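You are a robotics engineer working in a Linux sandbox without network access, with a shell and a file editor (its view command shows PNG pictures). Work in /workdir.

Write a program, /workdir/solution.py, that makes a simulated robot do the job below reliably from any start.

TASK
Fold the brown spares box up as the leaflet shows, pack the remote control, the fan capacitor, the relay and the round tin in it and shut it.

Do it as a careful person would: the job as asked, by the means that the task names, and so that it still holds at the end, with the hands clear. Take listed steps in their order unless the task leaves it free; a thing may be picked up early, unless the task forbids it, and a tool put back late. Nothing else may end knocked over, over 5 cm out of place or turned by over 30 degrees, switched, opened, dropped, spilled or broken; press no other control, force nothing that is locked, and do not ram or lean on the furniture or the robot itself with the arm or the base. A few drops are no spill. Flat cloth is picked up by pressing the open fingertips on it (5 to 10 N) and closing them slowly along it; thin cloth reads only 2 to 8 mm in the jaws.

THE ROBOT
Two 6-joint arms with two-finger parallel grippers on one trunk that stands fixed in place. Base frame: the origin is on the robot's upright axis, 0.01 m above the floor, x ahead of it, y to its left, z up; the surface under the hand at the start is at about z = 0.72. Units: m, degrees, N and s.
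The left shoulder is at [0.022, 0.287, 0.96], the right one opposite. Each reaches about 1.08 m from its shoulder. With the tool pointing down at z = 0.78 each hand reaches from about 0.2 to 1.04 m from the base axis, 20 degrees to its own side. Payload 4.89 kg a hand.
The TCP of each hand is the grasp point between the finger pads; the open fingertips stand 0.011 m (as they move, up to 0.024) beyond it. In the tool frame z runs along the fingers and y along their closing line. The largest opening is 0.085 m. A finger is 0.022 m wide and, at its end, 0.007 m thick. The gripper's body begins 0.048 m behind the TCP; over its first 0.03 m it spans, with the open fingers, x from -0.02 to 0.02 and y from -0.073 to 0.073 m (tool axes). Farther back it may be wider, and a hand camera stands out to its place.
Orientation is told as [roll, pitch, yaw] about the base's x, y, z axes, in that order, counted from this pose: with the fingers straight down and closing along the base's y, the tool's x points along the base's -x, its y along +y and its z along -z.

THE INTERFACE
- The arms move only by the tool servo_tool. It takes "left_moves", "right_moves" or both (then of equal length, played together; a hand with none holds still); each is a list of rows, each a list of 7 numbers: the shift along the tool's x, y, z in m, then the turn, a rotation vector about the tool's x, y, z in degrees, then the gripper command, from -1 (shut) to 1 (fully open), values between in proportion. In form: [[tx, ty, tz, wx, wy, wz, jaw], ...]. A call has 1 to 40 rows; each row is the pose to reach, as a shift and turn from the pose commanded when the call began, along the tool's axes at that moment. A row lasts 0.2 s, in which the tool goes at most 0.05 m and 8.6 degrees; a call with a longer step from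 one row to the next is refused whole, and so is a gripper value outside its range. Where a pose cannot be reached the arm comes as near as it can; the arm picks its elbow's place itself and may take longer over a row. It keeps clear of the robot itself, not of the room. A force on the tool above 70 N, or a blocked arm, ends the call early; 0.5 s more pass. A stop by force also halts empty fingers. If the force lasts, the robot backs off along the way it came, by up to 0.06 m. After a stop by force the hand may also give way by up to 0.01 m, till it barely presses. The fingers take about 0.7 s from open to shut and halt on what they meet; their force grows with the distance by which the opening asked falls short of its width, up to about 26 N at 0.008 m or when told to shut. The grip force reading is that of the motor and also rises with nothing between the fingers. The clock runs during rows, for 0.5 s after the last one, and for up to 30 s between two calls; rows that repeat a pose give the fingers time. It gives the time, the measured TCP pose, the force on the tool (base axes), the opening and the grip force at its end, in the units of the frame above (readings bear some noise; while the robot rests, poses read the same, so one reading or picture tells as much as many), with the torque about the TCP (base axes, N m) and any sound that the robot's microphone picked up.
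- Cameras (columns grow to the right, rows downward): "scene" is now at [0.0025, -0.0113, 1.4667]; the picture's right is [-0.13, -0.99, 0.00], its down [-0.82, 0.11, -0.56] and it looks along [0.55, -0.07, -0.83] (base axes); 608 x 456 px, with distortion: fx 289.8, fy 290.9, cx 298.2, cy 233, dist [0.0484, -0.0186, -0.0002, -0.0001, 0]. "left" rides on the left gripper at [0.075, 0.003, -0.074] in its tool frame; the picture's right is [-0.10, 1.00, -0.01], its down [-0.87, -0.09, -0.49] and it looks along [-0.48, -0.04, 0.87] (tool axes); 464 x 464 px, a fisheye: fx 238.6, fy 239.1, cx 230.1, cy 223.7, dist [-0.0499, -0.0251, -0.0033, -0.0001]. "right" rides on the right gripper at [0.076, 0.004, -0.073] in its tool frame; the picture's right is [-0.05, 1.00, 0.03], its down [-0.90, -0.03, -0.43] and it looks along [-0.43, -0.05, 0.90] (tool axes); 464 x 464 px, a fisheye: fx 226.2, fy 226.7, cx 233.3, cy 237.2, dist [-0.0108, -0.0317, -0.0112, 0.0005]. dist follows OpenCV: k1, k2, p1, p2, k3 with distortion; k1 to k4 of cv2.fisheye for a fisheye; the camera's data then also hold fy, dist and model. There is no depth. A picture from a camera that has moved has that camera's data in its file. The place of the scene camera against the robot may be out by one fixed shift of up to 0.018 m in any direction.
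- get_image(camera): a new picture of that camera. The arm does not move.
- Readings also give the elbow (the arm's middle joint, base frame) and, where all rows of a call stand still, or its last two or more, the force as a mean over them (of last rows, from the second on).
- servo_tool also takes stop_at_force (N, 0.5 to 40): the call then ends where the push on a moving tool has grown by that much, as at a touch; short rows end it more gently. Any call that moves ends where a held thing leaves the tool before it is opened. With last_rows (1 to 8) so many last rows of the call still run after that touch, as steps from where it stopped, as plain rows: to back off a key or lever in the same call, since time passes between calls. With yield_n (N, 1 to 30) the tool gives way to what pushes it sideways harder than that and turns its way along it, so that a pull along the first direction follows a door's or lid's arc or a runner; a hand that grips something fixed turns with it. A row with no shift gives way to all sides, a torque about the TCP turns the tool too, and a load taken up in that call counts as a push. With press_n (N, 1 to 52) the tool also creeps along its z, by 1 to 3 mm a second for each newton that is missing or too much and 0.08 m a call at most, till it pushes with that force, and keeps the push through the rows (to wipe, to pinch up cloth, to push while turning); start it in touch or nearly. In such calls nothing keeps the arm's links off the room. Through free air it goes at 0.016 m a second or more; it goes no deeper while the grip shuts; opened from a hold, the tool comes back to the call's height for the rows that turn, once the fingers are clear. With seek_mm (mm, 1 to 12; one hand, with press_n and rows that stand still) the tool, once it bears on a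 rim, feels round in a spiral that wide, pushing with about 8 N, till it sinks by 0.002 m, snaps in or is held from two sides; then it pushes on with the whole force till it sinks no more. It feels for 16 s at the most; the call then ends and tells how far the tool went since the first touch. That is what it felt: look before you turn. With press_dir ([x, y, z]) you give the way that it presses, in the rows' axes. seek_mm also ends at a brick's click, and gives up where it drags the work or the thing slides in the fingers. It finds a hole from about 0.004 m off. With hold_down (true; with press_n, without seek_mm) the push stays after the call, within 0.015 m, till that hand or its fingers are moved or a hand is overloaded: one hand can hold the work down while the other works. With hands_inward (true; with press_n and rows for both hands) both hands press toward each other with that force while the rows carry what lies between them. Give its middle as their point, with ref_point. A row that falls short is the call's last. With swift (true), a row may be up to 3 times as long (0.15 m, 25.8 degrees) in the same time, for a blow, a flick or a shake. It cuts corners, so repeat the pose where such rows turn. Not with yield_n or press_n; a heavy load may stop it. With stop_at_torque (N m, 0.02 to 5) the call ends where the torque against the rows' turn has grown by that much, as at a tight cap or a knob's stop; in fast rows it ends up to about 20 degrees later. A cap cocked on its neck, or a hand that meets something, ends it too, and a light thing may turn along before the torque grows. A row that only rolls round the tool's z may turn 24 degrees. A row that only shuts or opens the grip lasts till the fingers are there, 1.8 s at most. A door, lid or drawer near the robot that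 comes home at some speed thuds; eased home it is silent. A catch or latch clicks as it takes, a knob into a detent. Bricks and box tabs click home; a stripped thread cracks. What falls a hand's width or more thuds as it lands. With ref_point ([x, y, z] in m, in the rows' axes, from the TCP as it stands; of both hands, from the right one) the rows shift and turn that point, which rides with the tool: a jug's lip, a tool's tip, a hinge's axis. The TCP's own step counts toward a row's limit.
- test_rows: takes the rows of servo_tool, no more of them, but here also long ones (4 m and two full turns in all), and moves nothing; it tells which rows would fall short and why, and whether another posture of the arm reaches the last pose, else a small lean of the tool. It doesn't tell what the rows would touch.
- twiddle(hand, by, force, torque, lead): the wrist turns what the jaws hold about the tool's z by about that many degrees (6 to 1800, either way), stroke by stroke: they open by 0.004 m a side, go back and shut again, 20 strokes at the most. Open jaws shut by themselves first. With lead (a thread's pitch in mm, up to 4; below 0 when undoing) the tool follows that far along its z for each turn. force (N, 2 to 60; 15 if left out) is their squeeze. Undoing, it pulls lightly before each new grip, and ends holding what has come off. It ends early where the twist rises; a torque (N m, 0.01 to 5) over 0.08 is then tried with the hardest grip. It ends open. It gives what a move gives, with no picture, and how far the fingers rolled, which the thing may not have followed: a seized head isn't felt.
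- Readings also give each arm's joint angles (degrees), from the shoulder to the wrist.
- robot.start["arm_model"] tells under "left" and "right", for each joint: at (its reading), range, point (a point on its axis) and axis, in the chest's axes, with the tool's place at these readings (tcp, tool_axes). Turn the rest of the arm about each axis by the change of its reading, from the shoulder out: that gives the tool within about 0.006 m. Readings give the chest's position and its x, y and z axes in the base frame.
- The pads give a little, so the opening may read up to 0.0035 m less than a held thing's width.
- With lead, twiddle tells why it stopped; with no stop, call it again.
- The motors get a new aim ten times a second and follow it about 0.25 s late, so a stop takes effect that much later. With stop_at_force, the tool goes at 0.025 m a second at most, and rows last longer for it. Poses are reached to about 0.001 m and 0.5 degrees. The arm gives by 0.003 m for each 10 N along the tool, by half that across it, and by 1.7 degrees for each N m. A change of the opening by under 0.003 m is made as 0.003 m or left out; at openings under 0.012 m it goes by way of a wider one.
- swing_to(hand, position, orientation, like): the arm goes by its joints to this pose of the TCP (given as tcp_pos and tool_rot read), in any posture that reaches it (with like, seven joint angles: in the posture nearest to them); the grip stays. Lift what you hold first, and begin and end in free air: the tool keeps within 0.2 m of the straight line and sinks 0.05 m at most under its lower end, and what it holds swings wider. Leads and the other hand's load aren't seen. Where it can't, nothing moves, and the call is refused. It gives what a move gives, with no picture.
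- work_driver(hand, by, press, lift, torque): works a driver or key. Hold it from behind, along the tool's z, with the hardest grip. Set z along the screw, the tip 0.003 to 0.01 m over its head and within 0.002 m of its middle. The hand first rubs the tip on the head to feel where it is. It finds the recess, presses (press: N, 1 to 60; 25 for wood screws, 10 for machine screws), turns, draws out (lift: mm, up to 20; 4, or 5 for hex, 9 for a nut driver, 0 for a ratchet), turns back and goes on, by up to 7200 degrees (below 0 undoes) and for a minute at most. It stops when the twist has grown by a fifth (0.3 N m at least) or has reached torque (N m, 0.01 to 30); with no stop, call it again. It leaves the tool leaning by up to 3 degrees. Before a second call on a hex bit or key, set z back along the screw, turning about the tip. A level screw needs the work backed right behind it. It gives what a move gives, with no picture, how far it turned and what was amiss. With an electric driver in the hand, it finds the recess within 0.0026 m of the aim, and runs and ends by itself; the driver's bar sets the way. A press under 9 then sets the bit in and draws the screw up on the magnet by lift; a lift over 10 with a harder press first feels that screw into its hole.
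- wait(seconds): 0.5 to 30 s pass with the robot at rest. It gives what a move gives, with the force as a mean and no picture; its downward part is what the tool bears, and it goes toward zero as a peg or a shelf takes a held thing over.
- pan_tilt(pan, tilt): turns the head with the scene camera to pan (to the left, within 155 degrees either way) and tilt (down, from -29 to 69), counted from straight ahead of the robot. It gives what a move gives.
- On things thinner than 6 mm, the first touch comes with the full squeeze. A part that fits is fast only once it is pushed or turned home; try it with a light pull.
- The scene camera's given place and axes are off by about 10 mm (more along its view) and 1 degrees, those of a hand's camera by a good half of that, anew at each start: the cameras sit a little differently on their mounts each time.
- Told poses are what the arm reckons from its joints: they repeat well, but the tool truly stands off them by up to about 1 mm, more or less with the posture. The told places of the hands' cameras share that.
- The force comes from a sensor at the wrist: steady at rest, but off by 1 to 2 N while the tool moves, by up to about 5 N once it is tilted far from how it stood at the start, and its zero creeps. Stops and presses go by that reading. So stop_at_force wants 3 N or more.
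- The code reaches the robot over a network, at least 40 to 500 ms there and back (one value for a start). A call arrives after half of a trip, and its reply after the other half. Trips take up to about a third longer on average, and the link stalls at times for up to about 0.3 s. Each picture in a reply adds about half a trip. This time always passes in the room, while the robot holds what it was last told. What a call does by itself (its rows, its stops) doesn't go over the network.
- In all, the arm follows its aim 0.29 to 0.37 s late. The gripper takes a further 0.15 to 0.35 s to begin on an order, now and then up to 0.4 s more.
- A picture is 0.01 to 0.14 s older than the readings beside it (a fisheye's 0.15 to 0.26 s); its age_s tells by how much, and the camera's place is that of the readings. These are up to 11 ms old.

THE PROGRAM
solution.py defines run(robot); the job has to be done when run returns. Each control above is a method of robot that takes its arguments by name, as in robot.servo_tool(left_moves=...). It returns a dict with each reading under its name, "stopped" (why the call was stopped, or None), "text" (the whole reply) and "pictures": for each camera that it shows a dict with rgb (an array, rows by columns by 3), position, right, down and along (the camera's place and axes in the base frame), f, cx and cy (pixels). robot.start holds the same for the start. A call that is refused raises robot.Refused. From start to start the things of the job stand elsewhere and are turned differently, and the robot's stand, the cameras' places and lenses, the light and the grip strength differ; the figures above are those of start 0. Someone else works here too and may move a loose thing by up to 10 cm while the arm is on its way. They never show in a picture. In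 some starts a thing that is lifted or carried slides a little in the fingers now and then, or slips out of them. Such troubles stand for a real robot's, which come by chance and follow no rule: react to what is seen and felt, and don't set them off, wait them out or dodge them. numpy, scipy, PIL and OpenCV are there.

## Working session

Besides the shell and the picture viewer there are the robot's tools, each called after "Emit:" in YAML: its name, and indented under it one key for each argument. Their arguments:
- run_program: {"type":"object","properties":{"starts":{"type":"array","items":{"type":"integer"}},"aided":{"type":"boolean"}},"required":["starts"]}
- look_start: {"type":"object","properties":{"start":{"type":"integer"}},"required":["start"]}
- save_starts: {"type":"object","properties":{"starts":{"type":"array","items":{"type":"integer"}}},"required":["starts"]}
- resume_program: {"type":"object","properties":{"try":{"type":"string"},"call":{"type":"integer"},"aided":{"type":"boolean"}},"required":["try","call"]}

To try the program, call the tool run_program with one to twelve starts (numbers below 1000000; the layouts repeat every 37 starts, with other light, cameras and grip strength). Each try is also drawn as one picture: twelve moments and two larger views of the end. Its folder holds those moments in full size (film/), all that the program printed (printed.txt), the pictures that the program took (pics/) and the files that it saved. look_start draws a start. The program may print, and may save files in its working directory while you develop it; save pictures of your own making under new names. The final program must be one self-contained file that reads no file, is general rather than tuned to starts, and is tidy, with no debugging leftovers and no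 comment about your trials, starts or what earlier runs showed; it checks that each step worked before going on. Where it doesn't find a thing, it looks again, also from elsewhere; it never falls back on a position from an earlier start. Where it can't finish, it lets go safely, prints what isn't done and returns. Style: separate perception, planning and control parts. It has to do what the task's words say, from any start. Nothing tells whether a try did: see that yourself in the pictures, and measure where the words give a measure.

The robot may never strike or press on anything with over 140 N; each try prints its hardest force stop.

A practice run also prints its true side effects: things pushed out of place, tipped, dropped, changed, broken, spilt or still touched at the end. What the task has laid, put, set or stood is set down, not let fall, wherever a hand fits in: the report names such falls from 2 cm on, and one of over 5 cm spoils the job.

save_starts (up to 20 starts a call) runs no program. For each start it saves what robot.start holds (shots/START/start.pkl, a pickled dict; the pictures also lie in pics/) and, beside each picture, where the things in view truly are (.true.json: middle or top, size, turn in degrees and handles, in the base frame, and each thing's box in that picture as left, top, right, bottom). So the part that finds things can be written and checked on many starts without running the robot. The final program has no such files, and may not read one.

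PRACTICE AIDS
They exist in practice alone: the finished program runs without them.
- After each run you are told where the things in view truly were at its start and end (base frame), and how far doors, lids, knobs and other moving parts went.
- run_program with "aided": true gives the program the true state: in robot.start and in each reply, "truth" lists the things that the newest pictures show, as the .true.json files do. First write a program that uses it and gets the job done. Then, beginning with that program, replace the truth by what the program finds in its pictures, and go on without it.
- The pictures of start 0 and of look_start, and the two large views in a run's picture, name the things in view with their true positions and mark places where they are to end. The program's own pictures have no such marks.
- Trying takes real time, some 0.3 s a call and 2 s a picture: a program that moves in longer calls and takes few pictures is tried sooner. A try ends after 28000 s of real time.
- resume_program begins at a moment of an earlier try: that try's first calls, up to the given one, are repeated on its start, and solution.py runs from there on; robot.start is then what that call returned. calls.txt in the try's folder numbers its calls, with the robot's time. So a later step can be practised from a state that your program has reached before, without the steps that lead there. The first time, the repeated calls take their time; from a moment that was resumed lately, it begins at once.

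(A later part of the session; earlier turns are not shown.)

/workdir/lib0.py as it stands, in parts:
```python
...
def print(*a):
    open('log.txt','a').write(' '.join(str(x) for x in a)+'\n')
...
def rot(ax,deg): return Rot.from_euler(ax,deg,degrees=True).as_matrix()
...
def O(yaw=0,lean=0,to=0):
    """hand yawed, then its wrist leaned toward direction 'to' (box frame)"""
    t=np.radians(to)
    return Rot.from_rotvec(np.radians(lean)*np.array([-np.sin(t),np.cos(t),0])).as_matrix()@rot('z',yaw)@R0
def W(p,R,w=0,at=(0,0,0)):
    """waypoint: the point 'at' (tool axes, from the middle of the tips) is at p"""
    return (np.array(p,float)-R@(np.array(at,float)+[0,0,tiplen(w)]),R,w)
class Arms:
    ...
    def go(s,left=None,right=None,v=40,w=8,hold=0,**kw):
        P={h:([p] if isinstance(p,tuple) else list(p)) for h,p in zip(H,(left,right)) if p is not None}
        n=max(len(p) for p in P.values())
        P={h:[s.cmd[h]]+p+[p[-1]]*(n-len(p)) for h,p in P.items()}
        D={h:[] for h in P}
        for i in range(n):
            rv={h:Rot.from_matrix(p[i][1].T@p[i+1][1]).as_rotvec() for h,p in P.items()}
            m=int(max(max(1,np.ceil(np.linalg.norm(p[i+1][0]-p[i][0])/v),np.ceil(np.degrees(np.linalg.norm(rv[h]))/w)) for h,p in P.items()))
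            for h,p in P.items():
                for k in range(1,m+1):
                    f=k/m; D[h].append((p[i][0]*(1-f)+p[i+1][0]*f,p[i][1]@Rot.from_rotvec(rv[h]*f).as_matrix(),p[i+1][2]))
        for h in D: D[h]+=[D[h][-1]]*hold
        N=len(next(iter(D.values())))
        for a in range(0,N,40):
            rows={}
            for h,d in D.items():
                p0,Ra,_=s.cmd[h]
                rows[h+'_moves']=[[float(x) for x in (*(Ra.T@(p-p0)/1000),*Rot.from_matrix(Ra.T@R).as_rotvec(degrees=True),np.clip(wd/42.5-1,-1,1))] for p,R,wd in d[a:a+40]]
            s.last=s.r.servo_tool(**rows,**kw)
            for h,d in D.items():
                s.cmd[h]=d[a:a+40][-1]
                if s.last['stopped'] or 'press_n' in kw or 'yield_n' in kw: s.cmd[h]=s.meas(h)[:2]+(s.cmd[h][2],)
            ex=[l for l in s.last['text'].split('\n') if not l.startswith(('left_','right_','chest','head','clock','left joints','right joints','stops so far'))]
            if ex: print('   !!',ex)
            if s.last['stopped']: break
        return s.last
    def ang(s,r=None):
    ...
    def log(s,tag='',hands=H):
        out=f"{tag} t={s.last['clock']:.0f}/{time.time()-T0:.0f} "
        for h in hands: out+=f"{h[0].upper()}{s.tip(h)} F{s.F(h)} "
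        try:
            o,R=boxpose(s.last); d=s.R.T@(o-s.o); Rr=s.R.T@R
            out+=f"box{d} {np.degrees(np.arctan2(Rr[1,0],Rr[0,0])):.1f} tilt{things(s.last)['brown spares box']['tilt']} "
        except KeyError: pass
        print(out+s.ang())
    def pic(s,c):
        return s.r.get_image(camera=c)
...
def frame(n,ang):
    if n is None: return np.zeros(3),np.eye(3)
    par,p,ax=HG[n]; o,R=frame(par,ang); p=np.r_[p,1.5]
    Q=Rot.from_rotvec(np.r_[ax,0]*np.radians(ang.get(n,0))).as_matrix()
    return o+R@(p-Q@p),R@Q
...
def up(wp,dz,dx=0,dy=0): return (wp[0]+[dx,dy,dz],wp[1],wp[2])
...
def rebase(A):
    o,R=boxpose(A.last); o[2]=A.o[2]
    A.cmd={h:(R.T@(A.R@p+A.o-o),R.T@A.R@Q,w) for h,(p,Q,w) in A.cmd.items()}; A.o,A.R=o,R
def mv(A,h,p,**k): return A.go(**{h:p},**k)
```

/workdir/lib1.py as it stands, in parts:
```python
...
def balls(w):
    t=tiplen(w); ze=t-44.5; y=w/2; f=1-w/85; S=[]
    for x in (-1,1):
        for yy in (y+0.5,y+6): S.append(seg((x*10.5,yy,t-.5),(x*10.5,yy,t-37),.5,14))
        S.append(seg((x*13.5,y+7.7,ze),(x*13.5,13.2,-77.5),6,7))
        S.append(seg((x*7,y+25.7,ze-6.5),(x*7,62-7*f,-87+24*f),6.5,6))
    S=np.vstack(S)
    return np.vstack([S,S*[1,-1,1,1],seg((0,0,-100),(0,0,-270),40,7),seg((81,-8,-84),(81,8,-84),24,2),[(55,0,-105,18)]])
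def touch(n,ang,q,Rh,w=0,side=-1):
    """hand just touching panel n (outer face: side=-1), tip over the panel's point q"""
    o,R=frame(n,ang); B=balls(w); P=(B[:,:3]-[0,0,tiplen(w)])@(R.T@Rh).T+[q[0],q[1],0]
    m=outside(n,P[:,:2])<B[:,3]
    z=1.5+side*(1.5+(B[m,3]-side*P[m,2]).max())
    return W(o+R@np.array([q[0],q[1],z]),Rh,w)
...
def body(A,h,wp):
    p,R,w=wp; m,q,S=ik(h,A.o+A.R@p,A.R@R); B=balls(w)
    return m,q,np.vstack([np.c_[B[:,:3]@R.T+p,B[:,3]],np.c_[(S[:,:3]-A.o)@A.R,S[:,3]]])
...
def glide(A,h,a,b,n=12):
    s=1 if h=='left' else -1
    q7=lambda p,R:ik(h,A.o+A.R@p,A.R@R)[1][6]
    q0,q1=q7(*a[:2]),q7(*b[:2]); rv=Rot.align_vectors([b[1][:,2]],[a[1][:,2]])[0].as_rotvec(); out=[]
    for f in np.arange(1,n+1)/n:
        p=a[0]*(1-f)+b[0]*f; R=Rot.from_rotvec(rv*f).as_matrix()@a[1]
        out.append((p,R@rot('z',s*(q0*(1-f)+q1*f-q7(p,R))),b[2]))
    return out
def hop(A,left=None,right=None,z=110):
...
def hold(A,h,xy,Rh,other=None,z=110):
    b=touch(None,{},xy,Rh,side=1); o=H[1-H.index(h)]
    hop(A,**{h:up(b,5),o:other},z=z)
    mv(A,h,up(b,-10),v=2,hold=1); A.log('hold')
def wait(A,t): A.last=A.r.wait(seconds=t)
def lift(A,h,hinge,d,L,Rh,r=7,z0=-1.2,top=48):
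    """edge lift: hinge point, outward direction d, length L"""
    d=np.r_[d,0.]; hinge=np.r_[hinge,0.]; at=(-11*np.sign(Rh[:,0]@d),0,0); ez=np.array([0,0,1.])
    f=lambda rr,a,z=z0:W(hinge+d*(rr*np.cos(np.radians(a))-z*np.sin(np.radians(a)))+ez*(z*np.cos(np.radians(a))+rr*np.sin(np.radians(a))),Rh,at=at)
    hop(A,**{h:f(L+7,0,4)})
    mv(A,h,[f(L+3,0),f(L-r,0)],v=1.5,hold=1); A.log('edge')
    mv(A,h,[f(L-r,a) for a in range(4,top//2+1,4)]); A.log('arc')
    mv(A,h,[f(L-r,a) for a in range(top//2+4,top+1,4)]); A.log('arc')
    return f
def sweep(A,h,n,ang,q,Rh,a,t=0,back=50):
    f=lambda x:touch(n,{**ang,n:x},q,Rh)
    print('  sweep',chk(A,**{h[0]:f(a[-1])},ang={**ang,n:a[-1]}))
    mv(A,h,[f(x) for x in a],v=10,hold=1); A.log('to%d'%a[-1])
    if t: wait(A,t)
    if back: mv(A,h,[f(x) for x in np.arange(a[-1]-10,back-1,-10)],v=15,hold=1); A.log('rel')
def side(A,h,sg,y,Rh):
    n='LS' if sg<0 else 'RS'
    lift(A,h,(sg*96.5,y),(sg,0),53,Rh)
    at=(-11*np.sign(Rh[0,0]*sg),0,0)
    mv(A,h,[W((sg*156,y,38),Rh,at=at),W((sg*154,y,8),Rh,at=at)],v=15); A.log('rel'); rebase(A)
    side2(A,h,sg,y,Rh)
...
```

```bash
cd /workdir && ./L; ls $(ls -d runs/* | tail -1)/pics
```

```text
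runs/018_start6
start t=57/1 L[-177.2   -0.5   38.9] F[ 0.4 -0.4 -0.1] R[ 48.2 -30.6   7.7] F[ 8.5 -3.8 23.1] box[0. 0. 0.] 0.0 tilt0 LS=21.4
  sweep reach 292 163 q7 -27 -32 gap 76 l:LS0 r:None-2
to140 t=62/10 L[-72.1  -0.6  34.9] F[-5.7 -0.4  2.5] R[ 48.1 -30.5   7.7] F[ 8.1 -3.  22.8] box[0. 0. 0.] 0.0 tilt0 LS=138.0 LFE=-6.0 LBE=-6.0
rel t=72/24 L[-142.5   -0.3   18. ] F[0.4 0.  0.3] R[ 47.9 -30.4   7.7] F[ 7.4 -2.7 22.7] box[0. 0. 0.] 0.0 tilt0 LS=81.0 LFE=-0.8 LBE=-0.8
  hop gap 102 reach 364 247 q7 -30 158 gap 103 l: r:None5
   !! ['right hand out of reach, approached as far as the arm can: row 26 (row 26: joint 6 at its end (1 is at the shoulder); short by 0.002 m and 8.0 degrees)']
hold t=80/33 L[-142.2   -0.    17.6] F[0.6 0.5 0.2] R[ 10.6 -42.3  66.4] F[ 1.  -0.3 -1. ] box[-2.9 -0.3  0. ] -0.5 tilt0 LS=81.0 LFE=-0.8 LBE=-0.8
  hop gap 19 reach 103 244 q7 -22 158 gap 53 l:RS6 r:None-1,FW5
edge t=88/41 L[153.   19.3   1. ] F[ 2.5 -0.9  2.8] R[ 14.2 -41.9  66.5] F[ 1.1 -0.5 -1.4] box[-7.7  0.4  0. ] -0.2 tilt0 LS=80.8 LFE=-0.8
arc t=90/44 L[149.8  19.9  18.8] F[ 0.4 -0.3 -0.4] R[ 14.2 -41.9  66.5] F[ 1.3 -0.4 -1.6] box[-8.2  0.5  0. ] -0.4 tilt0 LS=80.8 LFE=-0.8
arc t=92/46 L[138.6  19.4  35.4] F[ 0.3 -0.5  0.1] R[ 14.2 -41.9  66.5] F[ 1.3 -0.3 -1.4] box[-8.2  0.5  0. ] -0.4 tilt0 LS=80.8 LFE=-0.8
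rel t=93/47 L[164.8  19.9   9.8] F[ 0.2 -0.3  0.7] R[ 14.2 -41.9  66.5] F[ 1.4 -0.2 -1.4] box[-8.2  0.5  0. ] -0.4 tilt0 LS=80.8 LFE=-0.8
  sweep reach 205 244 q7 -26 158 gap 13 l:RS-0 r:None-1,RS4,RFE-4,FW4
to140 t=98/53 L[70.9 19.8 35.2] F[ 0.  -0.7  0.7] R[ 22.7 -42.3  66.5] F[ 1.2 -0.3 -1.6] box[0. 0. 0.] -0.0 tilt0 LS=80.8 LFE=-0.8 LBE=-0.8
   !! ['stopped in row 17 (left hand): the force on the tool passed its limit at 72 N (the readings are from after the stop); the commanded pose is now the measured one']
rel t=109/63 L[225.1  21.6   0.8] F[-2.9 -1.6  5.9] R[ 22.8 -42.5  66.8] F[ 0.3  0.1 -1.6] box[0. 0. 0.] -0.0 tilt0 LS=80.8 LFE=-0.8
  hop gap 51 reach 294 218 q7 -66 146 gap 183 l:None5,LS4,LBE-2 r:
   !! ['right hand out of reach, approached as far as the arm can: row 3 (row 3: joint 6 at its end (1 is at the shoulder); short by 0.012 m and 1.0 degrees)']
hold t=114/69 L[221.1  22.   69.8] F[ 0.1 -0.3  0.6] R[ 51.8 -41.5 142.9] F[ 0.5 -0.3 -2.1] box[0. 0. 0.] -0.0 tilt0 LS=80.8 LFE=-0.8
  hop gap 131 reach 294 52 q7 -66 150 gap 183 l:None-2,LS4,LBE-17 r:
   !! ['right hand out of reach, approached as far as the arm can: row 5 (row 5: the arm would meet the other arm; short by 0.004 m and 0.0 degrees)']
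  sweep reach 294 196 q7 -66 148 gap 148 l:None-2,LS4,LBE-17 r:RFE-0
   !! ['right hand out of reach, approached as far as the arm can: row 8 (row 8: joint 6 at its end (1 is at the shoulder); short by 0.011 m and 1.0 degrees)']
to90 t=123/79 L[221.2  22.1  69.9] F[-0.3 -0.2  1.1] R[ 88.7 -55.4 252.9] F[ 0.9 -0.4 -2.1] box[-0.  -0.1  0. ] 0.1 tilt0 
  sweep reach 294 158 q7 -66 149 gap 123 l:None-2,LS4,LBE-17 r:RFE0
   !! ['right hand out of reach, approached as far as the arm can: row 2 (row 2: the arm would meet the other arm; short by 0.009 m and 1.0 degrees)']
to140 t=124/80 L[221.1  22.   69.9] F[ 0.3 -0.   1. ] R[ 92.8 -48.6 256.5] F[ 0.9 -0.7 -2. ] box[-0.  -0.1  0. ] 0.1 tilt0 
rel t=134/89 L[221.1  22.   69.9] F[ 0.1 -0.2  1. ] R[  64.8 -100.5  237.1] F[ 1.  -0.2 -0.9] box[-0.  -0.1  0. ] 0.1 tilt0 LFE=-0.8
  hop gap -10 reach 294 100 q7 -66 166 gap 176 l:None-2 r:
   !! ['right hand out of reach, approached as far as the arm can: row 1 (row 1: joint 6 at its end (1 is at the shoulder); short by 0.011 m and 1.0 degrees)']
  sweep reach 294 258 q7 -66 165 gap 43 l:None-2 r:LFE-0
   !! ['right hand out of reach, approached as far as the arm can: row 5 (row 5: joint 6 at its end (1 is at the shoulder); short by 0.011 m and 1.0 degrees)']
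to90 t=141/96 L[221.1  22.   69.9] F[-0.4 -1.   0.4] R[  96.5 -125.1  336.3] F[ 0.4  0.1 -1.7] box[-0.  -0.1  0. ] 0.1 tilt0 
  sweep reach 294 216 q7 -66 166 gap 24 l:None-2 r:LFE0
to140 t=144/99 L[221.1  22.   69.9] F[-0.5 -1.   0.5] R[114.6 -87.9 339.2] F[ 0.6 -0.3 -0.6] box[-0.  -0.1  0. ] 0.1 tilt0 
rel t=153/107 L[221.1  22.   69.9] F[-0.6 -1.2  0.7] R[  83.5 -137.4  318.9] F[ 0.7  0.2 -1.6] box[-0.  -0.1  0. ] 0.1 tilt0 
   !! ['right hand out of reach, approached as far as the arm can: row 1 (row 1: joint 6 at its end (1 is at the shoulder); short by 0.041 m and 1.0 degrees)']
071_right.json
071_right.png
072_left.json
072_left.png
073_right.json
073_right.png
093_right.json
093_right.png
```

View /workdir/runs/018_start6/film.png

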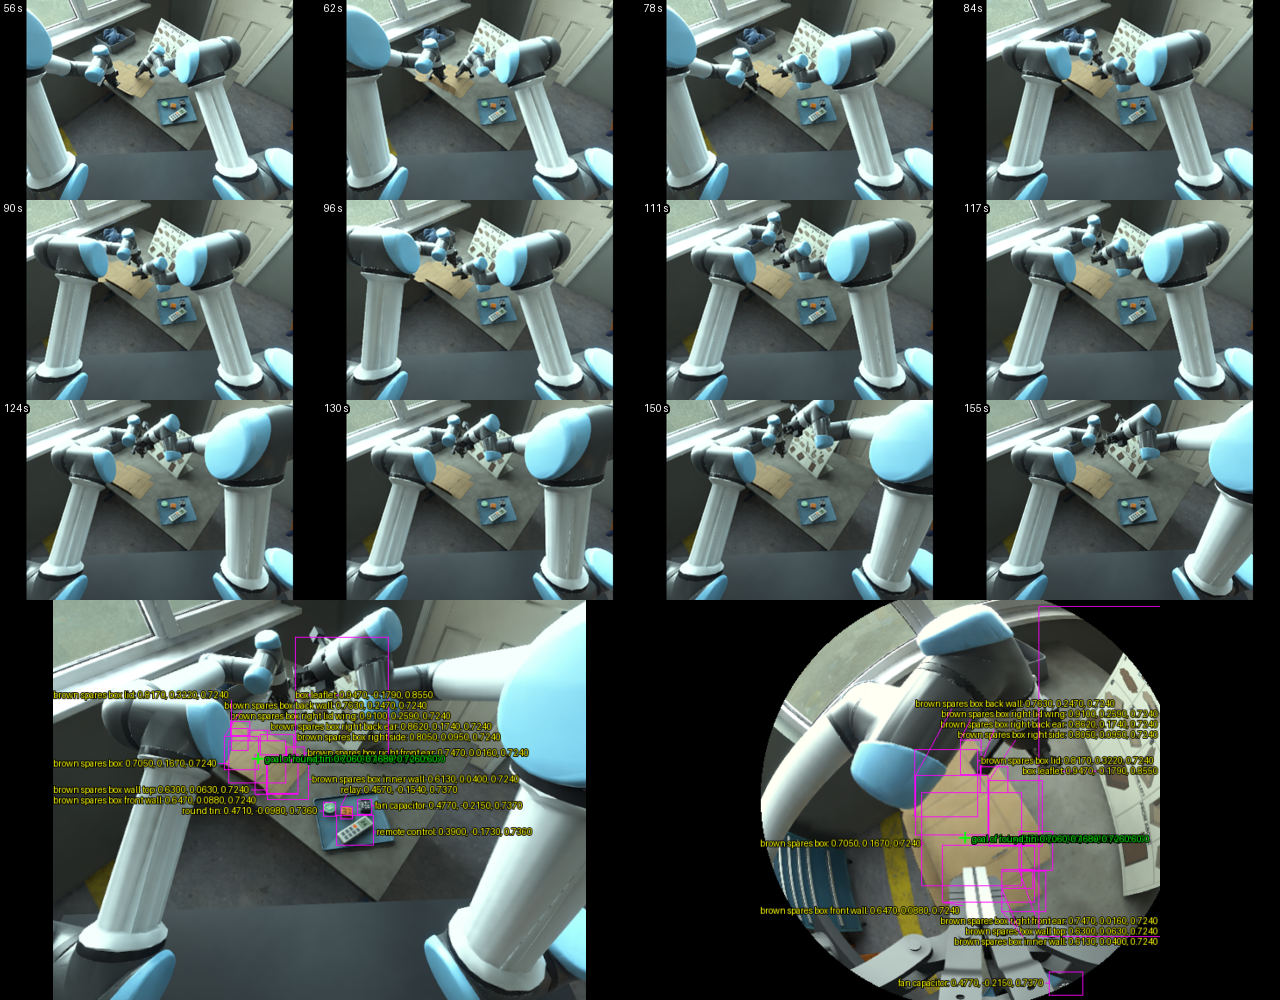

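```bash
cd /workdir && python3 - <<'E'
s=open('lib0.py').read()
s=s.replace("            if s.last['stopped']: break\n","            if 'out of reach' in s.last['text'] or (s.last['stopped'] and 'stop_at_force' not in kw): s.log('ABORT'); raise RuntimeError('abort')\n            if s.last['stopped']: break\n")
open('lib0.py','w').write(s)
E
cat lib0.py lib1.py > solution.py; cat >> solution.py <<'E'
import re
def rows(A,h,L):
    p0,Ra,_=A.cmd[h]
    return [[float(x) for x in (*(Ra.T@(p-p0)/1000),*Rot.from_matrix(Ra.T@R).as_rotvec(degrees=True),np.clip(wd/42.5-1,-1,1))] for p,R,wd in L]
def run(robot):
    A=Arms(robot); A.log('start')
    for h in H:
        for sg in (1,-1):
            p,R,w=A.cmd[h]; L=[(p,R@rot('z',sg*a),w) for a in [40,80]+list(range(120,196,2))]
            r=robot.test_rows(**{h+'_moves':rows(A,h,L)}); print(h,sg,A.last[h+'_joint angles'],{k:v for k,v in r.items()})
    for l,r in (((0,0,0),(90,0,0)),((0,10,180),(-60,50,-90)),((90,25,150),(0,40,-110)),((-60,30,120),(30,20,-60))):
        A.go(glide(A,'left',A.cmd['left'],W((-20,110,120),O(*l))),glide(A,'right',A.cmd['right'],W((0,-130,120),O(*r))))
        for h in H: print(body(A,h,A.cmd[h])[1],A.last[h+'_joint angles'])
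        for dx,dz in ((20,0),(90,0),(-60,0),(20,70)):
            L=[up(A.cmd['left'],dz,dx,-k*7-70) for k in range(40)]
            t=robot.test_rows(left_moves=rows(A,'left',L))['text']; m=re.search(r'rows? (\d+)',t)
            print(dx,dz,t[:200])
            if m:
                k=min(39,int(m.group(1))-1); S=body(A,'left',L[k])[2];T=body(A,'right',A.cmd['right'])[2]
                D=np.linalg.norm(S[:,None,:3]-T[None,:,:3],axis=2)-S[:,None,3]-T[None,:,3]
                print('   gap',D.min(),np.unravel_index(D.argmin(),D.shape))
        for h,d in (('left',(8,0)),('right',(0,8))):
            L=[up(A.cmd[h],-100 if h=='left' else 0,d[0]*k+(0 if h=='left' else 250),d[1]*k) for k in range(5,45)]
            t=robot.test_rows(**{h+'_moves':rows(A,h,L)})['text']; m=re.search(r'rows? (\d+)',t); print(t[:300])
            if m: k=min(39,int(m.group(1))-1); print('   reach',body(A,h,L[k-1])[:2],body(A,h,L[k])[:2])
E
```

```text
(no output)
```

Emit:
run_program:
  starts: [6]
  aided: true

```text
start 6: the program crashed; ended at 14 s after 26 calls; force stops 0; side effects: none; picture: runs/019_start6/film.png
truly, at the start (base frame, m): brown spares box middle [0.706, 0.164, 0.724], turned -34.0 degrees; remote control middle [0.39, -0.173, 0.736], turned -148.0 degrees; brown spares box inside top [0.707, 0.166, 0.726], turned -34.0 degrees; fan capacitor middle [0.477, -0.215, 0.737], turned -2.0 degrees; relay middle [0.457, -0.154, 0.737], turned -102.0 degrees; round tin middle [0.471, -0.098, 0.736], turned -61.0 degrees; brown spares box left back ear middle [0.658, 0.314, 0.724], turned to 0.0 degrees (shut 90.0, open 0.0); brown spares box left side middle [0.603, 0.233, 0.724], turned to -0.0 degrees (shut 90.0, open 0.0); brown spares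 box left lid wing middle [0.722, 0.388, 0.724], turned to 0.0 degrees (shut 90.0, open 0.0); brown spares box back wall middle [0.761, 0.246, 0.724], turned to -0.0 degrees (shut 90.0, open 0.0); brown spares box left front ear middle [0.549, 0.152, 0.724], turned to -0.0 degrees (shut 90.0, open 0.0); brown spares box lid middle [0.813, 0.323, 0.724], turned to -0.0 degrees (shut 90.0, open 0.0); brown spares box front wall middle [0.651, 0.083, 0.724], turned to -0.0 degrees (shut 90.0, open 0.0); blue picking tray middle [0.433, -0.169, 0.729], turned -174.0 degrees; brown spares box wall top middle [0.634, 0.058, 0.724], turned to -0.0 degrees (shut 90.0, open 0.0); brown spares box lid flap middle [0.862, 0.396, 0.724], turned to 0.0 degrees (shut 90.0, open 0.0)
truly, at the end (base frame, m): brown spares box middle [0.706, 0.164, 0.724], turned -34.0 degrees; remote control middle [0.39, -0.173, 0.736], turned -148.0 degrees; brown spares box inside top [0.707, 0.166, 0.726], turned -34.0 degrees; fan capacitor middle [0.477, -0.215, 0.737], turned -2.0 degrees; relay middle [0.457, -0.154, 0.737], turned -102.0 degrees; round tin middle [0.471, -0.098, 0.736], turned -61.0 degrees; brown spares box wall top middle [0.634, 0.058, 0.724], turned to -0.0 degrees (shut 90.0, open 0.0); brown spares box inner wall middle [0.617, 0.034, 0.724], turned to -0.0 degrees (shut 90.0, open 0.0); brown spares box back wall middle [0.761, 0.246, 0.724], turned to -0.0 degrees (shut 90.0, open 0.0); brown spares box front wall middle [0.651, 0.083, 0.724], turned to -0.0 degrees (shut 90.0, open 0.0); brown spares box lid middle [0.813, 0.323, 0.724], turned to -0.0 degrees (shut 90.0, open 0.0); brown spares box left back ear middle [0.658, 0.314, 0.724], turned to 0.0 degrees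 (shut 90.0, open 0.0); brown spares box left lid wing middle [0.722, 0.388, 0.724], turned to 0.0 degrees (shut 90.0, open 0.0); brown spares box left front ear middle [0.549, 0.152, 0.724], turned to -0.0 degrees (shut 90.0, open 0.0); brown spares box right front ear middle [0.753, 0.015, 0.724], turned to -0.0 degrees (shut 90.0, open 0.0); brown spares box left side middle [0.603, 0.233, 0.724], turned to -0.0 degrees (shut 90.0, open 0.0)
truly, parts that move: brown spares box left back ear turns from 90 (shut) to 0 (open) degrees: 0 at the start, 0 to 0 on the way, 0 at the end; brown spares box left side turns from 90 (shut) to 0 (open) degrees: -0 at the start, -0 to -0 on the way, -0 at the end; brown spares box left lid wing turns from 90 (shut) to 0 (open) degrees: 0 at the start, 0 to 0 on the way, 0 at the end; brown spares box back wall turns from 90 (shut) to 0 (open) degrees: -0 at the start, -0 to -0 on the way, -0 at the end; brown spares box left front ear turns from 90 (shut) to 0 (open) degrees: -0 at the start, -0 to -0 on the way, -0 at the end; brown spares box lid turns from 90 (shut) to 0 (open) degrees: -0 at the start, -0 to -0 on the way, -0 at the end; brown spares box front wall turns from 90 (shut) to 0 (open) degrees: -0 at the start, -0 to -0 on the way, -0 at the end; brown spares box wall top turns from 90 (shut) to 0 (open) degrees: -0 at the start, -0 to -0 on the way, -0 at the end
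Traceback (most recent call last):
  File "solution.py", line 218, in run
    A.go(glide(A,'left',A.cmd['left'],W((-20,110,120),O(*l))),glide(A,'right',A.cmd['right'],W((0,-130,120),O(*r))))
    ~~~~^^^^^^^^^^^^^^^^^^^^^^^^^^^^^^^^^^^^^^^^^^^^^^^^^^^^^^^^^^^^^^^^^^^^^^^^^^^^^^^^^^^^^^^^^^^^^^^^^^^^^^^^^^^^
  File "solution.py", line 70, in go
    if 'out of reach' in s.last['text'] or (s.last['stopped'] and 'stop_at_force' not in kw): s.log('ABORT'); raise RuntimeError('abort')
                                                                                                              ^^^^^^^^^^^^^^^^^^^^^^^^^^^
RuntimeError: abort
```

```bash
cd /workdir && ./L 1 420
```

```text
runs/019_start6
start t=0/0 L[-137.6   73.9  256.9] F[0. 0. 0.] R[ 204.3 -421.4  247.2] F[0. 0. 0.] box[0. 0. 0.] 0.0 tilt0 
left 1 [-1.6, 14.1, 0.0, 96.8, 110.8, 90.1, -1.6] {'stopped': None, 'text': 'left hand would fall short: row 32, 33 (row 32: joint 6 at its end (1 is at the shoulder); short by 0.002 m and 4.0 degrees; another posture of the arm reaches the last pose)', 'left hand would fall short': 'row 32, 33 (row 32: joint 6 at its end (1 is at the shoulder); short by 0.002 m and 4.0 degrees; another posture of the arm reaches the
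left -1 [-1.6, 14.1, 0.0, 96.8, 110.8, 90.1, -1.6] {'stopped': None, 'text': 'left hand would fall short: row 34 (row 34: joint 6 at its end (1 is at the shoulder); short by 0.001 m and 4.0 degrees; another posture of the arm reaches the last pose)', 'left hand would fall short': 'row 34 (row 34: joint 6 at its end (1 is at the shoulder); short by 0.001 m and 4.0 degrees; another posture of the arm reaches the last p
right 1 [-1.3, 15.6, 0.0, 96.3, 111.8, 90.0, -1.3] {'stopped': None, 'text': 'right hand would fall short: row 33, 34 (row 33: joint 6 at its end (1 is at the shoulder); short by 0.002 m and 3.0 degrees; another posture of the arm reaches the last pose)', 'right hand would fall short': 'row 33, 34 (row 33: joint 6 at its end (1 is at the shoulder); short by 0.002 m and 3.0 degrees; another posture of the arm reaches 
right -1 [-1.3, 15.6, 0.0, 96.3, 111.8, 90.0, -1.3] {'stopped': None, 'text': 'right hand would fall short: row 32, 33 (row 32: joint 6 at its end (1 is at the shoulder); short by 0.002 m and 4.0 degrees; another posture of the arm reaches the last pose)', 'right hand would fall short': 'row 32, 33 (row 32: joint 6 at its end (1 is at the shoulder); short by 0.002 m and 4.0 degrees; another posture of the arm reaches
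[  1.6  36.6   0.   82.8 119.4  90.   35.5] [1.7, 36.7, 0.0, 82.7, 119.1, 90.0, 35.4]
[ 29.4  41.3   0.   74.5 115.8  90.   85.5] [29.5, 41.4, 0.0, 74.2, 115.4, 90.2, 85.6]
20 0 left hand would fall short: row 14, 15, 16, 17, 18, 19, 20, 21, 22, 23, 24, 25, 26, 27, 28, 29, 30, 31, 32, 33, 34, 35, 36, 37, 38, 39, 40 (row 14: the arm would meet the other arm; short by 0.006 m a
   gap -35.7766844648725 (np.int64(171), np.int64(164))
90 0 left hand would fall short: row 10, 11, 12, 13, 14, 15, 16, 17, 18, 19, 20, 21, 22, 23, 24, 25, 26, 27, 28, 29, 30, 31, 32, 33, 34, 35, 36, 37, 38, 39, 40 (row 10: the arm would meet the other arm; sh
   gap -13.94629423672064 (np.int64(172), np.int64(164))
-60 0 left hand would fall short: row 23, 24, 25, 26, 27, 28, 29, 30, 31, 32, 33, 34, 35, 36, 37, 38, 39, 40 (row 23: the arm would meet the other arm; short by 0.006 m and 0.0 degrees; no clear posture rea
   gap -46.33030833446047 (np.int64(164), np.int64(171))
20 70 left hand would fall short: row 11, 12, 13, 14, 15, 16, 17, 18, 19, 20, 21, 22, 23, 24, 25, 26, 27, 28, 29, 30, 31, 32, 33, 34, 35, 36, 37, 38, 39, 40 (row 11: the arm would meet the other arm; short 
   gap -31.901983231477708 (np.int64(171), np.int64(166))
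left hand would fall short: row 26, 27, 28, 29, 30, 31, 32, 33, 34, 35, 36, 37, 38, 39, 40 (row 26: joint 3 at its end (1 is at the shoulder); short by 0.009 m and 0.0 degrees; no clear posture reaches the last pose from here)
   reach (np.float64(-2.188489734415043), array([ 9.4, 86.6,  0. ,  0. , 86.6, 90. , 43.3])) (np.float64(-9.942502830089552), array([ 9.6, 86.6,  0. ,  0. , 86.6, 90. , 43.5]))
right hand would fall short: row 6, 7, 8, 9, 10, 11, 12, 13, 14, 15, 16, 17, 18, 19, 20, 21, 22, 23, 24, 25, 26, 27, 28, 29, 30, 31, 32, 33, 34, 35, 36, 37, 38, 39, 40 (row 6: joint 3 at its end (1 is at the shoulder); short by 0.005 m and 0.0 degrees; no clear posture reaches the last pose from her
   reach (np.float64(1.1258275959955881), array([17.3, 76.6,  0. ,  6. , 82.6, 90. , 73.4])) (np.float64(-5.7470912202749105), array([17.7, 79.6,  0. ,  0. , 79.6, 90. , 73.8]))
[ -0.6  33.    0.   92.1 133.4  84.4 101.5] [-0.6, 33.0, 0.0, 92.3, 133.7, 84.3, 101.6]
[ 19.7  39.8   0.  110.8 194.5  63.   49.1] [19.7, 39.6, 0.0, 110.9, 194.1, 63.1, 49.1]
20 0 left hand would fall short: row 38, 39, 40 (row 38: the arm would meet the other arm; short by 0.006 m and 0.0 degrees; no clear posture reaches the last pose from here; it does with the tool turned b
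   gap -38.694388831304636 (np.int64(155), np.int64(164))
90 0 every row is in reach
-60 0 left hand would fall short: row 38, 39, 40 (row 38: the arm would meet the other arm; short by 0.003 m and 0.0 degrees; no clear posture reaches the last pose from here; it does with the tool turned b
   gap -27.618811095510928 (np.int64(171), np.int64(166))
20 70 every row is in reach
left hand would fall short: row 31, 32, 33, 34, 35, 36, 37, 38, 39, 40 (row 31: joint 3 at its end (1 is at the shoulder); short by 0.004 m and 0.0 degrees; no clear posture reaches the last pose from here)
   reach (np.float64(3.5455987958551987), array([  9.3,  82.8,   0. ,  10.7, 102.6,  85.9, 111.3])) (np.float64(-4.217337112024893), array([  9.5,  88. ,   0. ,   0. ,  97.1,  85.9, 111.5]))
right hand would fall short: row 30, 31, 32, 33, 34, 35, 36, 37, 38, 39, 40 (row 30: joint 3 at its end (1 is at the shoulder); short by 0.009 m and 0.0 degrees; no clear posture reaches the last pose from here)
   reach (np.float64(-1.3601572465144045), array([ 16.9,  91. ,   0. ,   0. , 133.7,  61. ,  46.7])) (np.float64(-8.48110868044455), array([ 17.2,  91. ,   0. ,   0. , 133.8,  61.2,  47. ]))
[ -7.4  32.4   0.   97.1 138.   66.4 139.5] [-7.3, 32.5, 0.0, 97.0, 138.1, 66.5, 139.3]
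[ 27.3  36.6   0.  107.7 184.   84.4  43.6] [27.3, 36.5, 0.0, 107.7, 183.6, 84.4, 43.7]
20 0 every row is in reach
90 0 every row is in reach
-60 0 every row is in reach
20 70 left hand would fall short: row 38, 39, 40 (row 38: the arm would meet the other arm; short by 0.006 m and 0.0 degrees; no clear posture reaches the last pose from here; it does with the tool turned b
   gap -41.07320107520522 (np.int64(40), np.int64(167))
left hand would fall short: row 35, 36, 37, 38, 39, 40 (row 35: joint 3 at its end (1 is at the shoulder); short by 0.004 m and 0.0 degrees; no clear posture reaches the last pose from here)
   reach (np.float64(3.2455697226814664), array([  5.6,  85.1,   0. ,  10.2, 109.1,  68.9, 153.2])) (np.float64(-4.395277102296745), array([  5.8,  90. ,   0. ,   0. , 103.8,  69. , 153.4]))
right hand would fall short: row 29, 30, 31, 32, 33, 34, 35, 36, 37, 38, 39, 40 (row 29: joint 3 at its end (1 is at the shoulder); short by 0.008 m and 0.0 degrees; no clear posture reaches the last pose from here)
   reach (np.float64(-0.33780307428889955), array([ 21.2,  88.3,   0. ,   0. , 127.4,  80.5,  38.8])) (np.float64(-7.62772311260062), array([ 21.5,  88.3,   0. ,   0. , 127.4,  80.7,  39.1]))
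   !! ['left hand out of reach, approached as far as the arm can: row 7 (row 7: joint 6 at its end (1 is at the shoulder); short by 0.003 m and 8.0 degrees)']
ABORT t=14/16 L[-20.9 111.  119.9] F[-1.  -1.3  0.7] R[  -0.  -129.7  119.5] F[ 0.3 -0.8 -1.2] box[0. 0. 0.] 0.0 tilt0 
```

```bash
cd /workdir && sed -i "s/R@rot('z',s\*(q0/R@rot('z',-s*(q0/" lib1.py && cat lib0.py lib1.py > solution.py; sed -n '/^def run/,$p' runs/018_start6/solution.py >> solution.py
```

```text
(no output)
```

Emit:
resume_program:
  try: "014_start6"
  call: 33
  aided: true

```text
start 6: the program crashed; ended at 111 s after 15 calls; force stops 1, the hardest at 75 N; side effects: spares box is still touched; picture: runs/020_start6/film.png
truly, at the start (base frame, m): brown spares box middle [0.706, 0.164, 0.724], turned -34.0 degrees; remote control middle [0.39, -0.173, 0.736], turned -148.0 degrees; brown spares box inside top [0.707, 0.166, 0.726], turned -34.0 degrees; fan capacitor middle [0.477, -0.215, 0.737], turned -2.0 degrees; relay middle [0.457, -0.154, 0.737], turned -102.0 degrees; round tin middle [0.471, -0.098, 0.736], turned -61.0 degrees; brown spares box left back ear middle [0.658, 0.314, 0.724], turned to 0.0 degrees (shut 90.0, open 0.0); brown spares box left side middle [0.603, 0.233, 0.724], turned to -0.0 degrees (shut 90.0, open 0.0); brown spares box left lid wing middle [0.722, 0.388, 0.724], turned to 0.0 degrees (shut 90.0, open 0.0); brown spares box back wall middle [0.761, 0.246, 0.724], turned to -0.0 degrees (shut 90.0, open 0.0); brown spares box left front ear middle [0.549, 0.152, 0.724], turned to -0.0 degrees (shut 90.0, open 0.0); brown spares box lid middle [0.813, 0.323, 0.724], turned to -0.0 degrees (shut 90.0, open 0.0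); brown spares box front wall middle [0.651, 0.083, 0.724], turned to -0.0 degrees (shut 90.0, open 0.0); blue picking tray middle [0.433, -0.169, 0.729], turned -174.0 degrees; brown spares box wall top middle [0.634, 0.058, 0.724], turned to -0.0 degrees (shut 90.0, open 0.0); brown spares box lid flap middle [0.862, 0.396, 0.724], turned to 0.0 degrees (shut 90.0, open 0.0)
truly, at the end (base frame, m): brown spares box middle [0.713, 0.163, 0.724], turned -35.0 degrees; remote control middle [0.39, -0.173, 0.736], turned -148.0 degrees; brown spares box inside top [0.714, 0.164, 0.726], turned -35.0 degrees; fan capacitor middle [0.477, -0.215, 0.737], turned -2.0 degrees; relay middle [0.457, -0.154, 0.737], turned -102.0 degrees; round tin middle [0.471, -0.098, 0.736], turned -61.0 degrees; brown spares box front wall middle [0.657, 0.082, 0.724], turned to 0.0 degrees (shut 90.0, open 0.0); brown spares box wall top middle [0.64, 0.058, 0.724], turned to -0.0 degrees (shut 90.0, open 0.0); brown spares box inner wall middle [0.623, 0.034, 0.724], turned to -0.0 degrees (shut 90.0, open 0.0); brown spares box right front ear middle [0.758, 0.013, 0.729], turned to 0.0 degrees (shut 90.0, open 0.0); brown spares box right side middle [0.814, 0.093, 0.729], turned to 10.4 degrees (shut 90.0, open 0.0); brown spares box left front ear middle [0.574, 0.141, 0.75], turned to -0.8 degrees (shut 90.0, open 0.0); brown spares box left side middle [0.63, 0.22, 0.75], turned to 80.9 degrees (shut 90.0, open 0.0); brown spares box right back ear middle [0.869, 0.173, 0.729], turned to 0.0 degrees (shut 90.0, open 0.0); brown spares box back wall middle [0.769, 0.244, 0.724], turned to -0.0 degrees (shut 90.0, open 0.0); brown spares box left back ear middle [0.686, 0.301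, 0.75], turned to -0.8 degrees (shut 90.0, open 0.0)
truly, parts that move: brown spares box left back ear turns from 90 (shut) to 0 (open) degrees: 0 at the start, -7.7 to 0 on the way, -0.8 at the end; brown spares box left side turns from 90 (shut) to 0 (open) degrees: -0 at the start, -0 to 138.4 on the way, 80.9 at the end; brown spares box left lid wing turns from 90 (shut) to 0 (open) degrees: 0 at the start, 0 to 0 on the way, 0 at the end; brown spares box back wall turns from 90 (shut) to 0 (open) degrees: -0 at the start, -0 to -0 on the way, -0 at the end; brown spares box left front ear turns from 90 (shut) to 0 (open) degrees: -0 at the start, -7.7 to -0 on the way, -0.8 at the end; brown spares box lid turns from 90 (shut) to 0 (open) degrees: -0 at the start, -0 to -0 on the way, -0 at the end; brown spares box front wall turns from 90 (shut) to 0 (open) degrees: -0 at the start, -0 to -0 on the way, 0 at the end; brown spares box wall top turns from 90 (shut) to 0 (open) degrees: -0 at the start, -0 to -0 on the way, -0 at the end
Traceback (most recent call last):
  File "solution.py", line 211, in run
    side(A,'left',1,20,O(0,10,180)); rebase(A)
    ~~~~^^^^^^^^^^^^^^^^^^^^^^^^^^^
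  File "solution.py", line 202, in side
    side2(A,h,sg,y,Rh)
    ~~~~~^^^^^^^^^^^^^
  File "solution.py", line 206, in side2
    sweep(A,h,n,{},(sg*138,y),Rh,range(90,141,10),6)
    ~~~~~^^^^^^^^^^^^^^^^^^^^^^^^^^^^^^^^^^^^^^^^^^^
  File "solution.py", line 196, in sweep
    if back: mv(A,h,[f(x) for x in np.arange(a[-1]-10,back-1,-10)],v=15,hold=1); A.log('rel')
             ~~^^^^^^^^^^^^^^^^^^^^^^^^^^^^^^^^^^^^^^^^^^^^^^^^^^^^^^^^^^^^^^^^
  File "solution.py", line 106, in mv
    def mv(A,h,p,**k): return A.go(**{h:p},**k)
                              ~~~~^^^^^^^^^^^^^
  File "solution.py", line 70, in go
    if 'out of reach' in s.last['text'] or (s.last['stopped'] and 'stop_at_force' not in kw): s.log('ABORT'); raise RuntimeError('abort')
                                                                                                              ^^^^^^^^^^^^^^^^^^^^^^^^^^^
RuntimeError: abort
```

```bash
cd /workdir && ./L; ls $(ls -d runs/* | tail -1)/pics
```

```text
runs/020_start6
start t=57/1 L[-177.2   -0.5   38.9] F[ 0.4 -0.4 -0.1] R[ 48.2 -30.6   7.7] F[ 8.5 -3.8 23.1] box[0. 0. 0.] 0.0 tilt0 LS=21.4
  sweep reach 292 163 q7 -27 -32 gap 76 l:LS0 r:None-2
to140 t=62/10 L[-71.8  -0.3  35.2] F[-5.2  0.6  2.5] R[ 48.1 -30.5   7.7] F[ 7.8 -3.2 22.6] box[0. 0. 0.] 0.0 tilt0 LS=137.9 LFE=-6.0 LBE=-5.9
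rel t=72/24 L[-142.    -0.4   17.9] F[0.7 0.2 0.2] R[ 47.9 -30.5   7.7] F[ 7.7 -3.3 22.9] box[0. 0. 0.] 0.0 tilt0 LS=81.0 LFE=-0.8 LBE=-0.8
  hop gap 79 reach 364 247 q7 -30 158 gap 103 l: r:None5
hold t=81/35 L[-142.3   -0.5   18.3] F[ 0.  -0.2  0.5] R[ 14.1 -44.8  10.3] F[-3.8 -6.3 41.5] box[-2.9 -0.1  0. ] -0.4 tilt0 LS=80.9 LFE=-0.8 LBE=-0.8
  hop gap 19 reach 103 244 q7 -22 158 gap 53 l:RS6 r:None-1,FW4
edge t=89/49 L[159.5  20.6   3.2] F[18.8  0.2  0.8] R[ 16.9 -44.4  10.3] F[-4.  -5.4 42.3] box[-0.7 -0.   0. ] 0.4 tilt0 LS=80.9 RS=1.8 LFE=-0.8
arc t=91/53 L[154.5  20.9  22. ] F[15.1  1.   1.8] R[ 16.9 -44.2  10.3] F[-4.2 -5.3 42. ] box[-1.   0.3  0. ] 0.6 tilt0 LS=80.9 RS=23.0 LFE=-0.8
arc t=93/57 L[139.1  19.5  35.1] F[ 0.2 -0.5  0.1] R[ 16.9 -44.2  10.4] F[-4.3 -5.2 41.9] box[-1.   0.3  0. ] 0.6 tilt0 LS=80.9 RS=7.8 LFE=-0.8
rel t=95/59 L[164.5  19.9  10.4] F[-0.  -0.5  0.5] R[ 16.8 -44.1  10.4] F[-4.4 -5.1 41.8] box[-1.   0.3  0. ] 0.6 tilt0 LS=80.9 RS=7.8 LFE=-0.8
  sweep reach 198 244 q7 -25 158 gap 16 l:RS-0 r:None-1,RS4,RFE-6,FW4
to140 t=100/67 L[71.  19.9 35.4] F[ 0.2 -0.2  0.3] R[ 17.4 -44.6  10.4] F[-3.9 -4.9 41.4] box[0. 0. 0.] 0.0 tilt0 LS=80.9 RS=10.4 LFE=-0.8 LBE=-0.8
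   !! ['stopped in row 18 (left hand): the force on the tool passed its limit at 75 N (the readings are from after the stop); the commanded pose is now the measured one']
ABORT t=110/83 L[237.6  22.    0.7] F[ 3.8 -0.7  7.4] R[ 18.7 -44.2  10.8] F[-2.3 -1.9  6.3] box[1.6 1.1 0. ] 0.0 tilt0 LS=80.9 RS=10.4 LFE=-0.8 LBE=-0.8ls: cannot access 'runs/020_start6/pics': No such file or directory
```

```bash
cd /workdir && python3 - <<'E'
s=open('lib1.py').read()
s=s.replace("o,R=frame(n,ang); B=balls(w); P=","o,R=frame(n,ang); B=balls(w); B=B[B[:,3]<1]; P=")
a=s.index('def lift(');b=s.index('def sweep(')
s=s[:a]+'''def lift(A,h,hinge,d,L,Rh,stages=((0,7,26),(4,6,60))):
    d=np.r_[d,0.]; hinge=np.r_[hinge,0.]; at=(-11*np.sign(Rh[:,0]@d),0,0); ez=np.array([0,0,1.]); z0=-1.5
    g=lambda r,z:W(hinge+d*r+ez*z,Rh,at=at)
    hop(A,**{h:g(L+7,4)})
    for off,pre,top in stages:
        a0=np.arcsin(off/L); r=L-pre
        mv(A,h,[g(L+3,z0),g(r,z0)],v=1.5,hold=1); A.log('edge')
        arc=[g(r*np.cos(a),z0+r*(np.sin(a)-np.sin(a0))) for a in np.arange(a0,np.radians(top),3.5/L)[1:]]
        mv(A,h,arc,hold=1); A.log('arc')
        if top!=stages[-1][2]: mv(A,h,[g(L+6,r*np.sin(np.radians(top))-5),g(L+6,3)],v=8); A.log('rel')
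    return g
'''+s[b:s.index('def side(')]+'''def side(A,h,sg,y,Rh):
    n='LS' if sg<0 else 'RS'
    lift(A,h,(sg*96.5,y),(sg,0),53,Rh)
    sweep(A,h,n,{},(sg*138,y),Rh,range(80,141,10),6,70)
'''
open('lib1.py','w').write(s)
E
cat runs/020_start6/calls.txt | tail -16
cat lib0.py lib1.py > solution.py; cat >> solution.py <<'E'
def run(robot):
    A=Arms(robot); A.log('start')
    side(A,'left',1,20,O(0,10,180)); rebase(A)
    mv(A,'right',up(A.cmd['right'],60))
    hold(A,'left',(0,45),O(-30,25,150),W((130,-110,90),O(-90,25,-90))); rebase(A)
    A.pic('right'); wait(A,.5)
    for n,sx in (('RFE',1),('LFE',-1)):
        Rh=O(-90,25,-90); ang={'LS':81,'RS':81}; q=(sx*122,-110)
        hop(A,right=touch(n,{**ang,n:-15},q,Rh))
        sweep(A,'right',n,ang,q,Rh,range(0,91,10),0,0)
        sweep(A,'right',n,ang,q,Rh,range(100,141,10),6,60)
    mv(A,'right',up(A.cmd['right'],80)); A.pic('right')
E
```

```text
33 57.1 s servo_tool
34 59.8 s servo_tool
35 62.2 s servo_tool
36 68.8 s wait
37 71.5 s servo_tool
38 78.2 s servo_tool
39 80.7 s servo_tool
40 85.9 s servo_tool
41 89.2 s servo_tool
42 91.2 s servo_tool
43 93.1 s servo_tool
44 94.8 s servo_tool
45 97.6 s servo_tool
46 99.7 s servo_tool
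47 106.3 s wait
48 110.5 s servo_tool
```

Emit:
resume_program:
  try: "020_start6"
  call: 39
  aided: true

```text
start 6: the program ran to its end; ended at 160 s after 26 calls; force stops 0; side effects: spares box is still touched; picture: runs/021_start6/film.png
truly, at the start (base frame, m): brown spares box middle [0.706, 0.164, 0.724], turned -34.0 degrees; remote control middle [0.39, -0.173, 0.736], turned -148.0 degrees; brown spares box inside top [0.707, 0.166, 0.726], turned -34.0 degrees; fan capacitor middle [0.477, -0.215, 0.737], turned -2.0 degrees; relay middle [0.457, -0.154, 0.737], turned -102.0 degrees; round tin middle [0.471, -0.098, 0.736], turned -61.0 degrees; brown spares box left back ear middle [0.658, 0.314, 0.724], turned to 0.0 degrees (shut 90.0, open 0.0); brown spares box left side middle [0.603, 0.233, 0.724], turned to -0.0 degrees (shut 90.0, open 0.0); brown spares box left lid wing middle [0.722, 0.388, 0.724], turned to 0.0 degrees (shut 90.0, open 0.0); brown spares box back wall middle [0.761, 0.246, 0.724], turned to -0.0 degrees (shut 90.0, open 0.0); brown spares box left front ear middle [0.549, 0.152, 0.724], turned to -0.0 degrees (shut 90.0, open 0.0); brown spares box lid middle [0.813, 0.323, 0.724], turned to -0.0 degrees (shut 90.0, open 0.0); brown spares box front wall middle [0.651, 0.083, 0.724], turned to -0.0 degrees (shut 90.0, open 0.0); blue picking tray middle [0.433, -0.169, 0.729], turned -174.0 degrees; brown spares box wall top middle [0.634, 0.058, 0.724], turned to -0.0 degrees (shut 90.0, open 0.0); brown spares box lid flap middle [0.862, 0.396, 0.724], turned to 0.0 degrees (shut 90.0, open 0.0)
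truly, at the end (base frame, m): brown spares box middle [0.714, 0.164, 0.724], turned -35.0 degrees; remote control middle [0.39, -0.173, 0.736], turned -148.0 degrees; brown spares box inside top [0.714, 0.166, 0.726], turned -35.0 degrees; fan capacitor middle [0.477, -0.215, 0.737], turned -2.0 degrees; relay middle [0.457, -0.154, 0.737], turned -102.0 degrees; round tin middle [0.471, -0.098, 0.736], turned -61.0 degrees; brown spares box back wall middle [0.77, 0.245, 0.724], turned to 0.0 degrees (shut 90.0, open 0.0); brown spares box left front ear middle [0.612, 0.148, 0.756], turned to 83.3 degrees (shut 90.0, open 0.0); brown spares box left back ear middle [0.686, 0.303, 0.75], turned to -0.8 degrees (shut 90.0, open 0.0); brown spares box left side middle [0.63, 0.223, 0.75], turned to 78.0 degrees (shut 90.0, open 0.0); brown spares box right back ear middle [0.853, 0.185, 0.75], turned to -0.9 degrees (shut 90.0, open 0.0); brown spares box right side middle [0.797, 0.106, 0.75], turned to 78.1 degrees (shut 90.0, open 0.0); brown spares box front wall middle [0.657, 0.084, 0.724], turned to -0.0 degrees (shut 90.0, open 0.0); brown spares box wall top middle [0.64, 0.059, 0.724], turned to 0.0 degrees (shut 90.0, open 0.0); brown spares box inner wall middle [0.623, 0.035, 0.724], turned to 0.0 degrees (shut 90.0, open 0.0); brown spares box lid middle [0.823, 0.321, 0.724], turned to -0.0 degrees (shut 90.0, open 0.0)
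truly, parts that move: brown spares box left back ear turns from 90 (shut) to 0 (open) degrees: 0 at the start, -7.7 to 0 on the way, -0.8 at the end; brown spares box left side turns from 90 (shut) to 0 (open) degrees: -0 at the start, -0 to 138.4 on the way, 78 at the end; brown spares box left lid wing turns from 90 (shut) to 0 (open) degrees: 0 at the start, 0 to 0 on the way, 0 at the end; brown spares box back wall turns from 90 (shut) to 0 (open) degrees: -0 at the start, -0 to -0 on the way, 0 at the end; brown spares box left front ear turns from 90 (shut) to 0 (open) degrees: -0 at the start, -7.7 to 141.9 on the way, 83.3 at the end; brown spares box lid turns from 90 (shut) to 0 (open) degrees: -0 at the start, -0 to -0 on the way, -0 at the end; brown spares box front wall turns from 90 (shut) to 0 (open) degrees: -0 at the start, -0 to -0 on the way, -0 at the end; brown spares box wall top turns from 90 (shut) to 0 (open) degrees: -0 at the start, -0 to -0 on the way, 0 at the end
```

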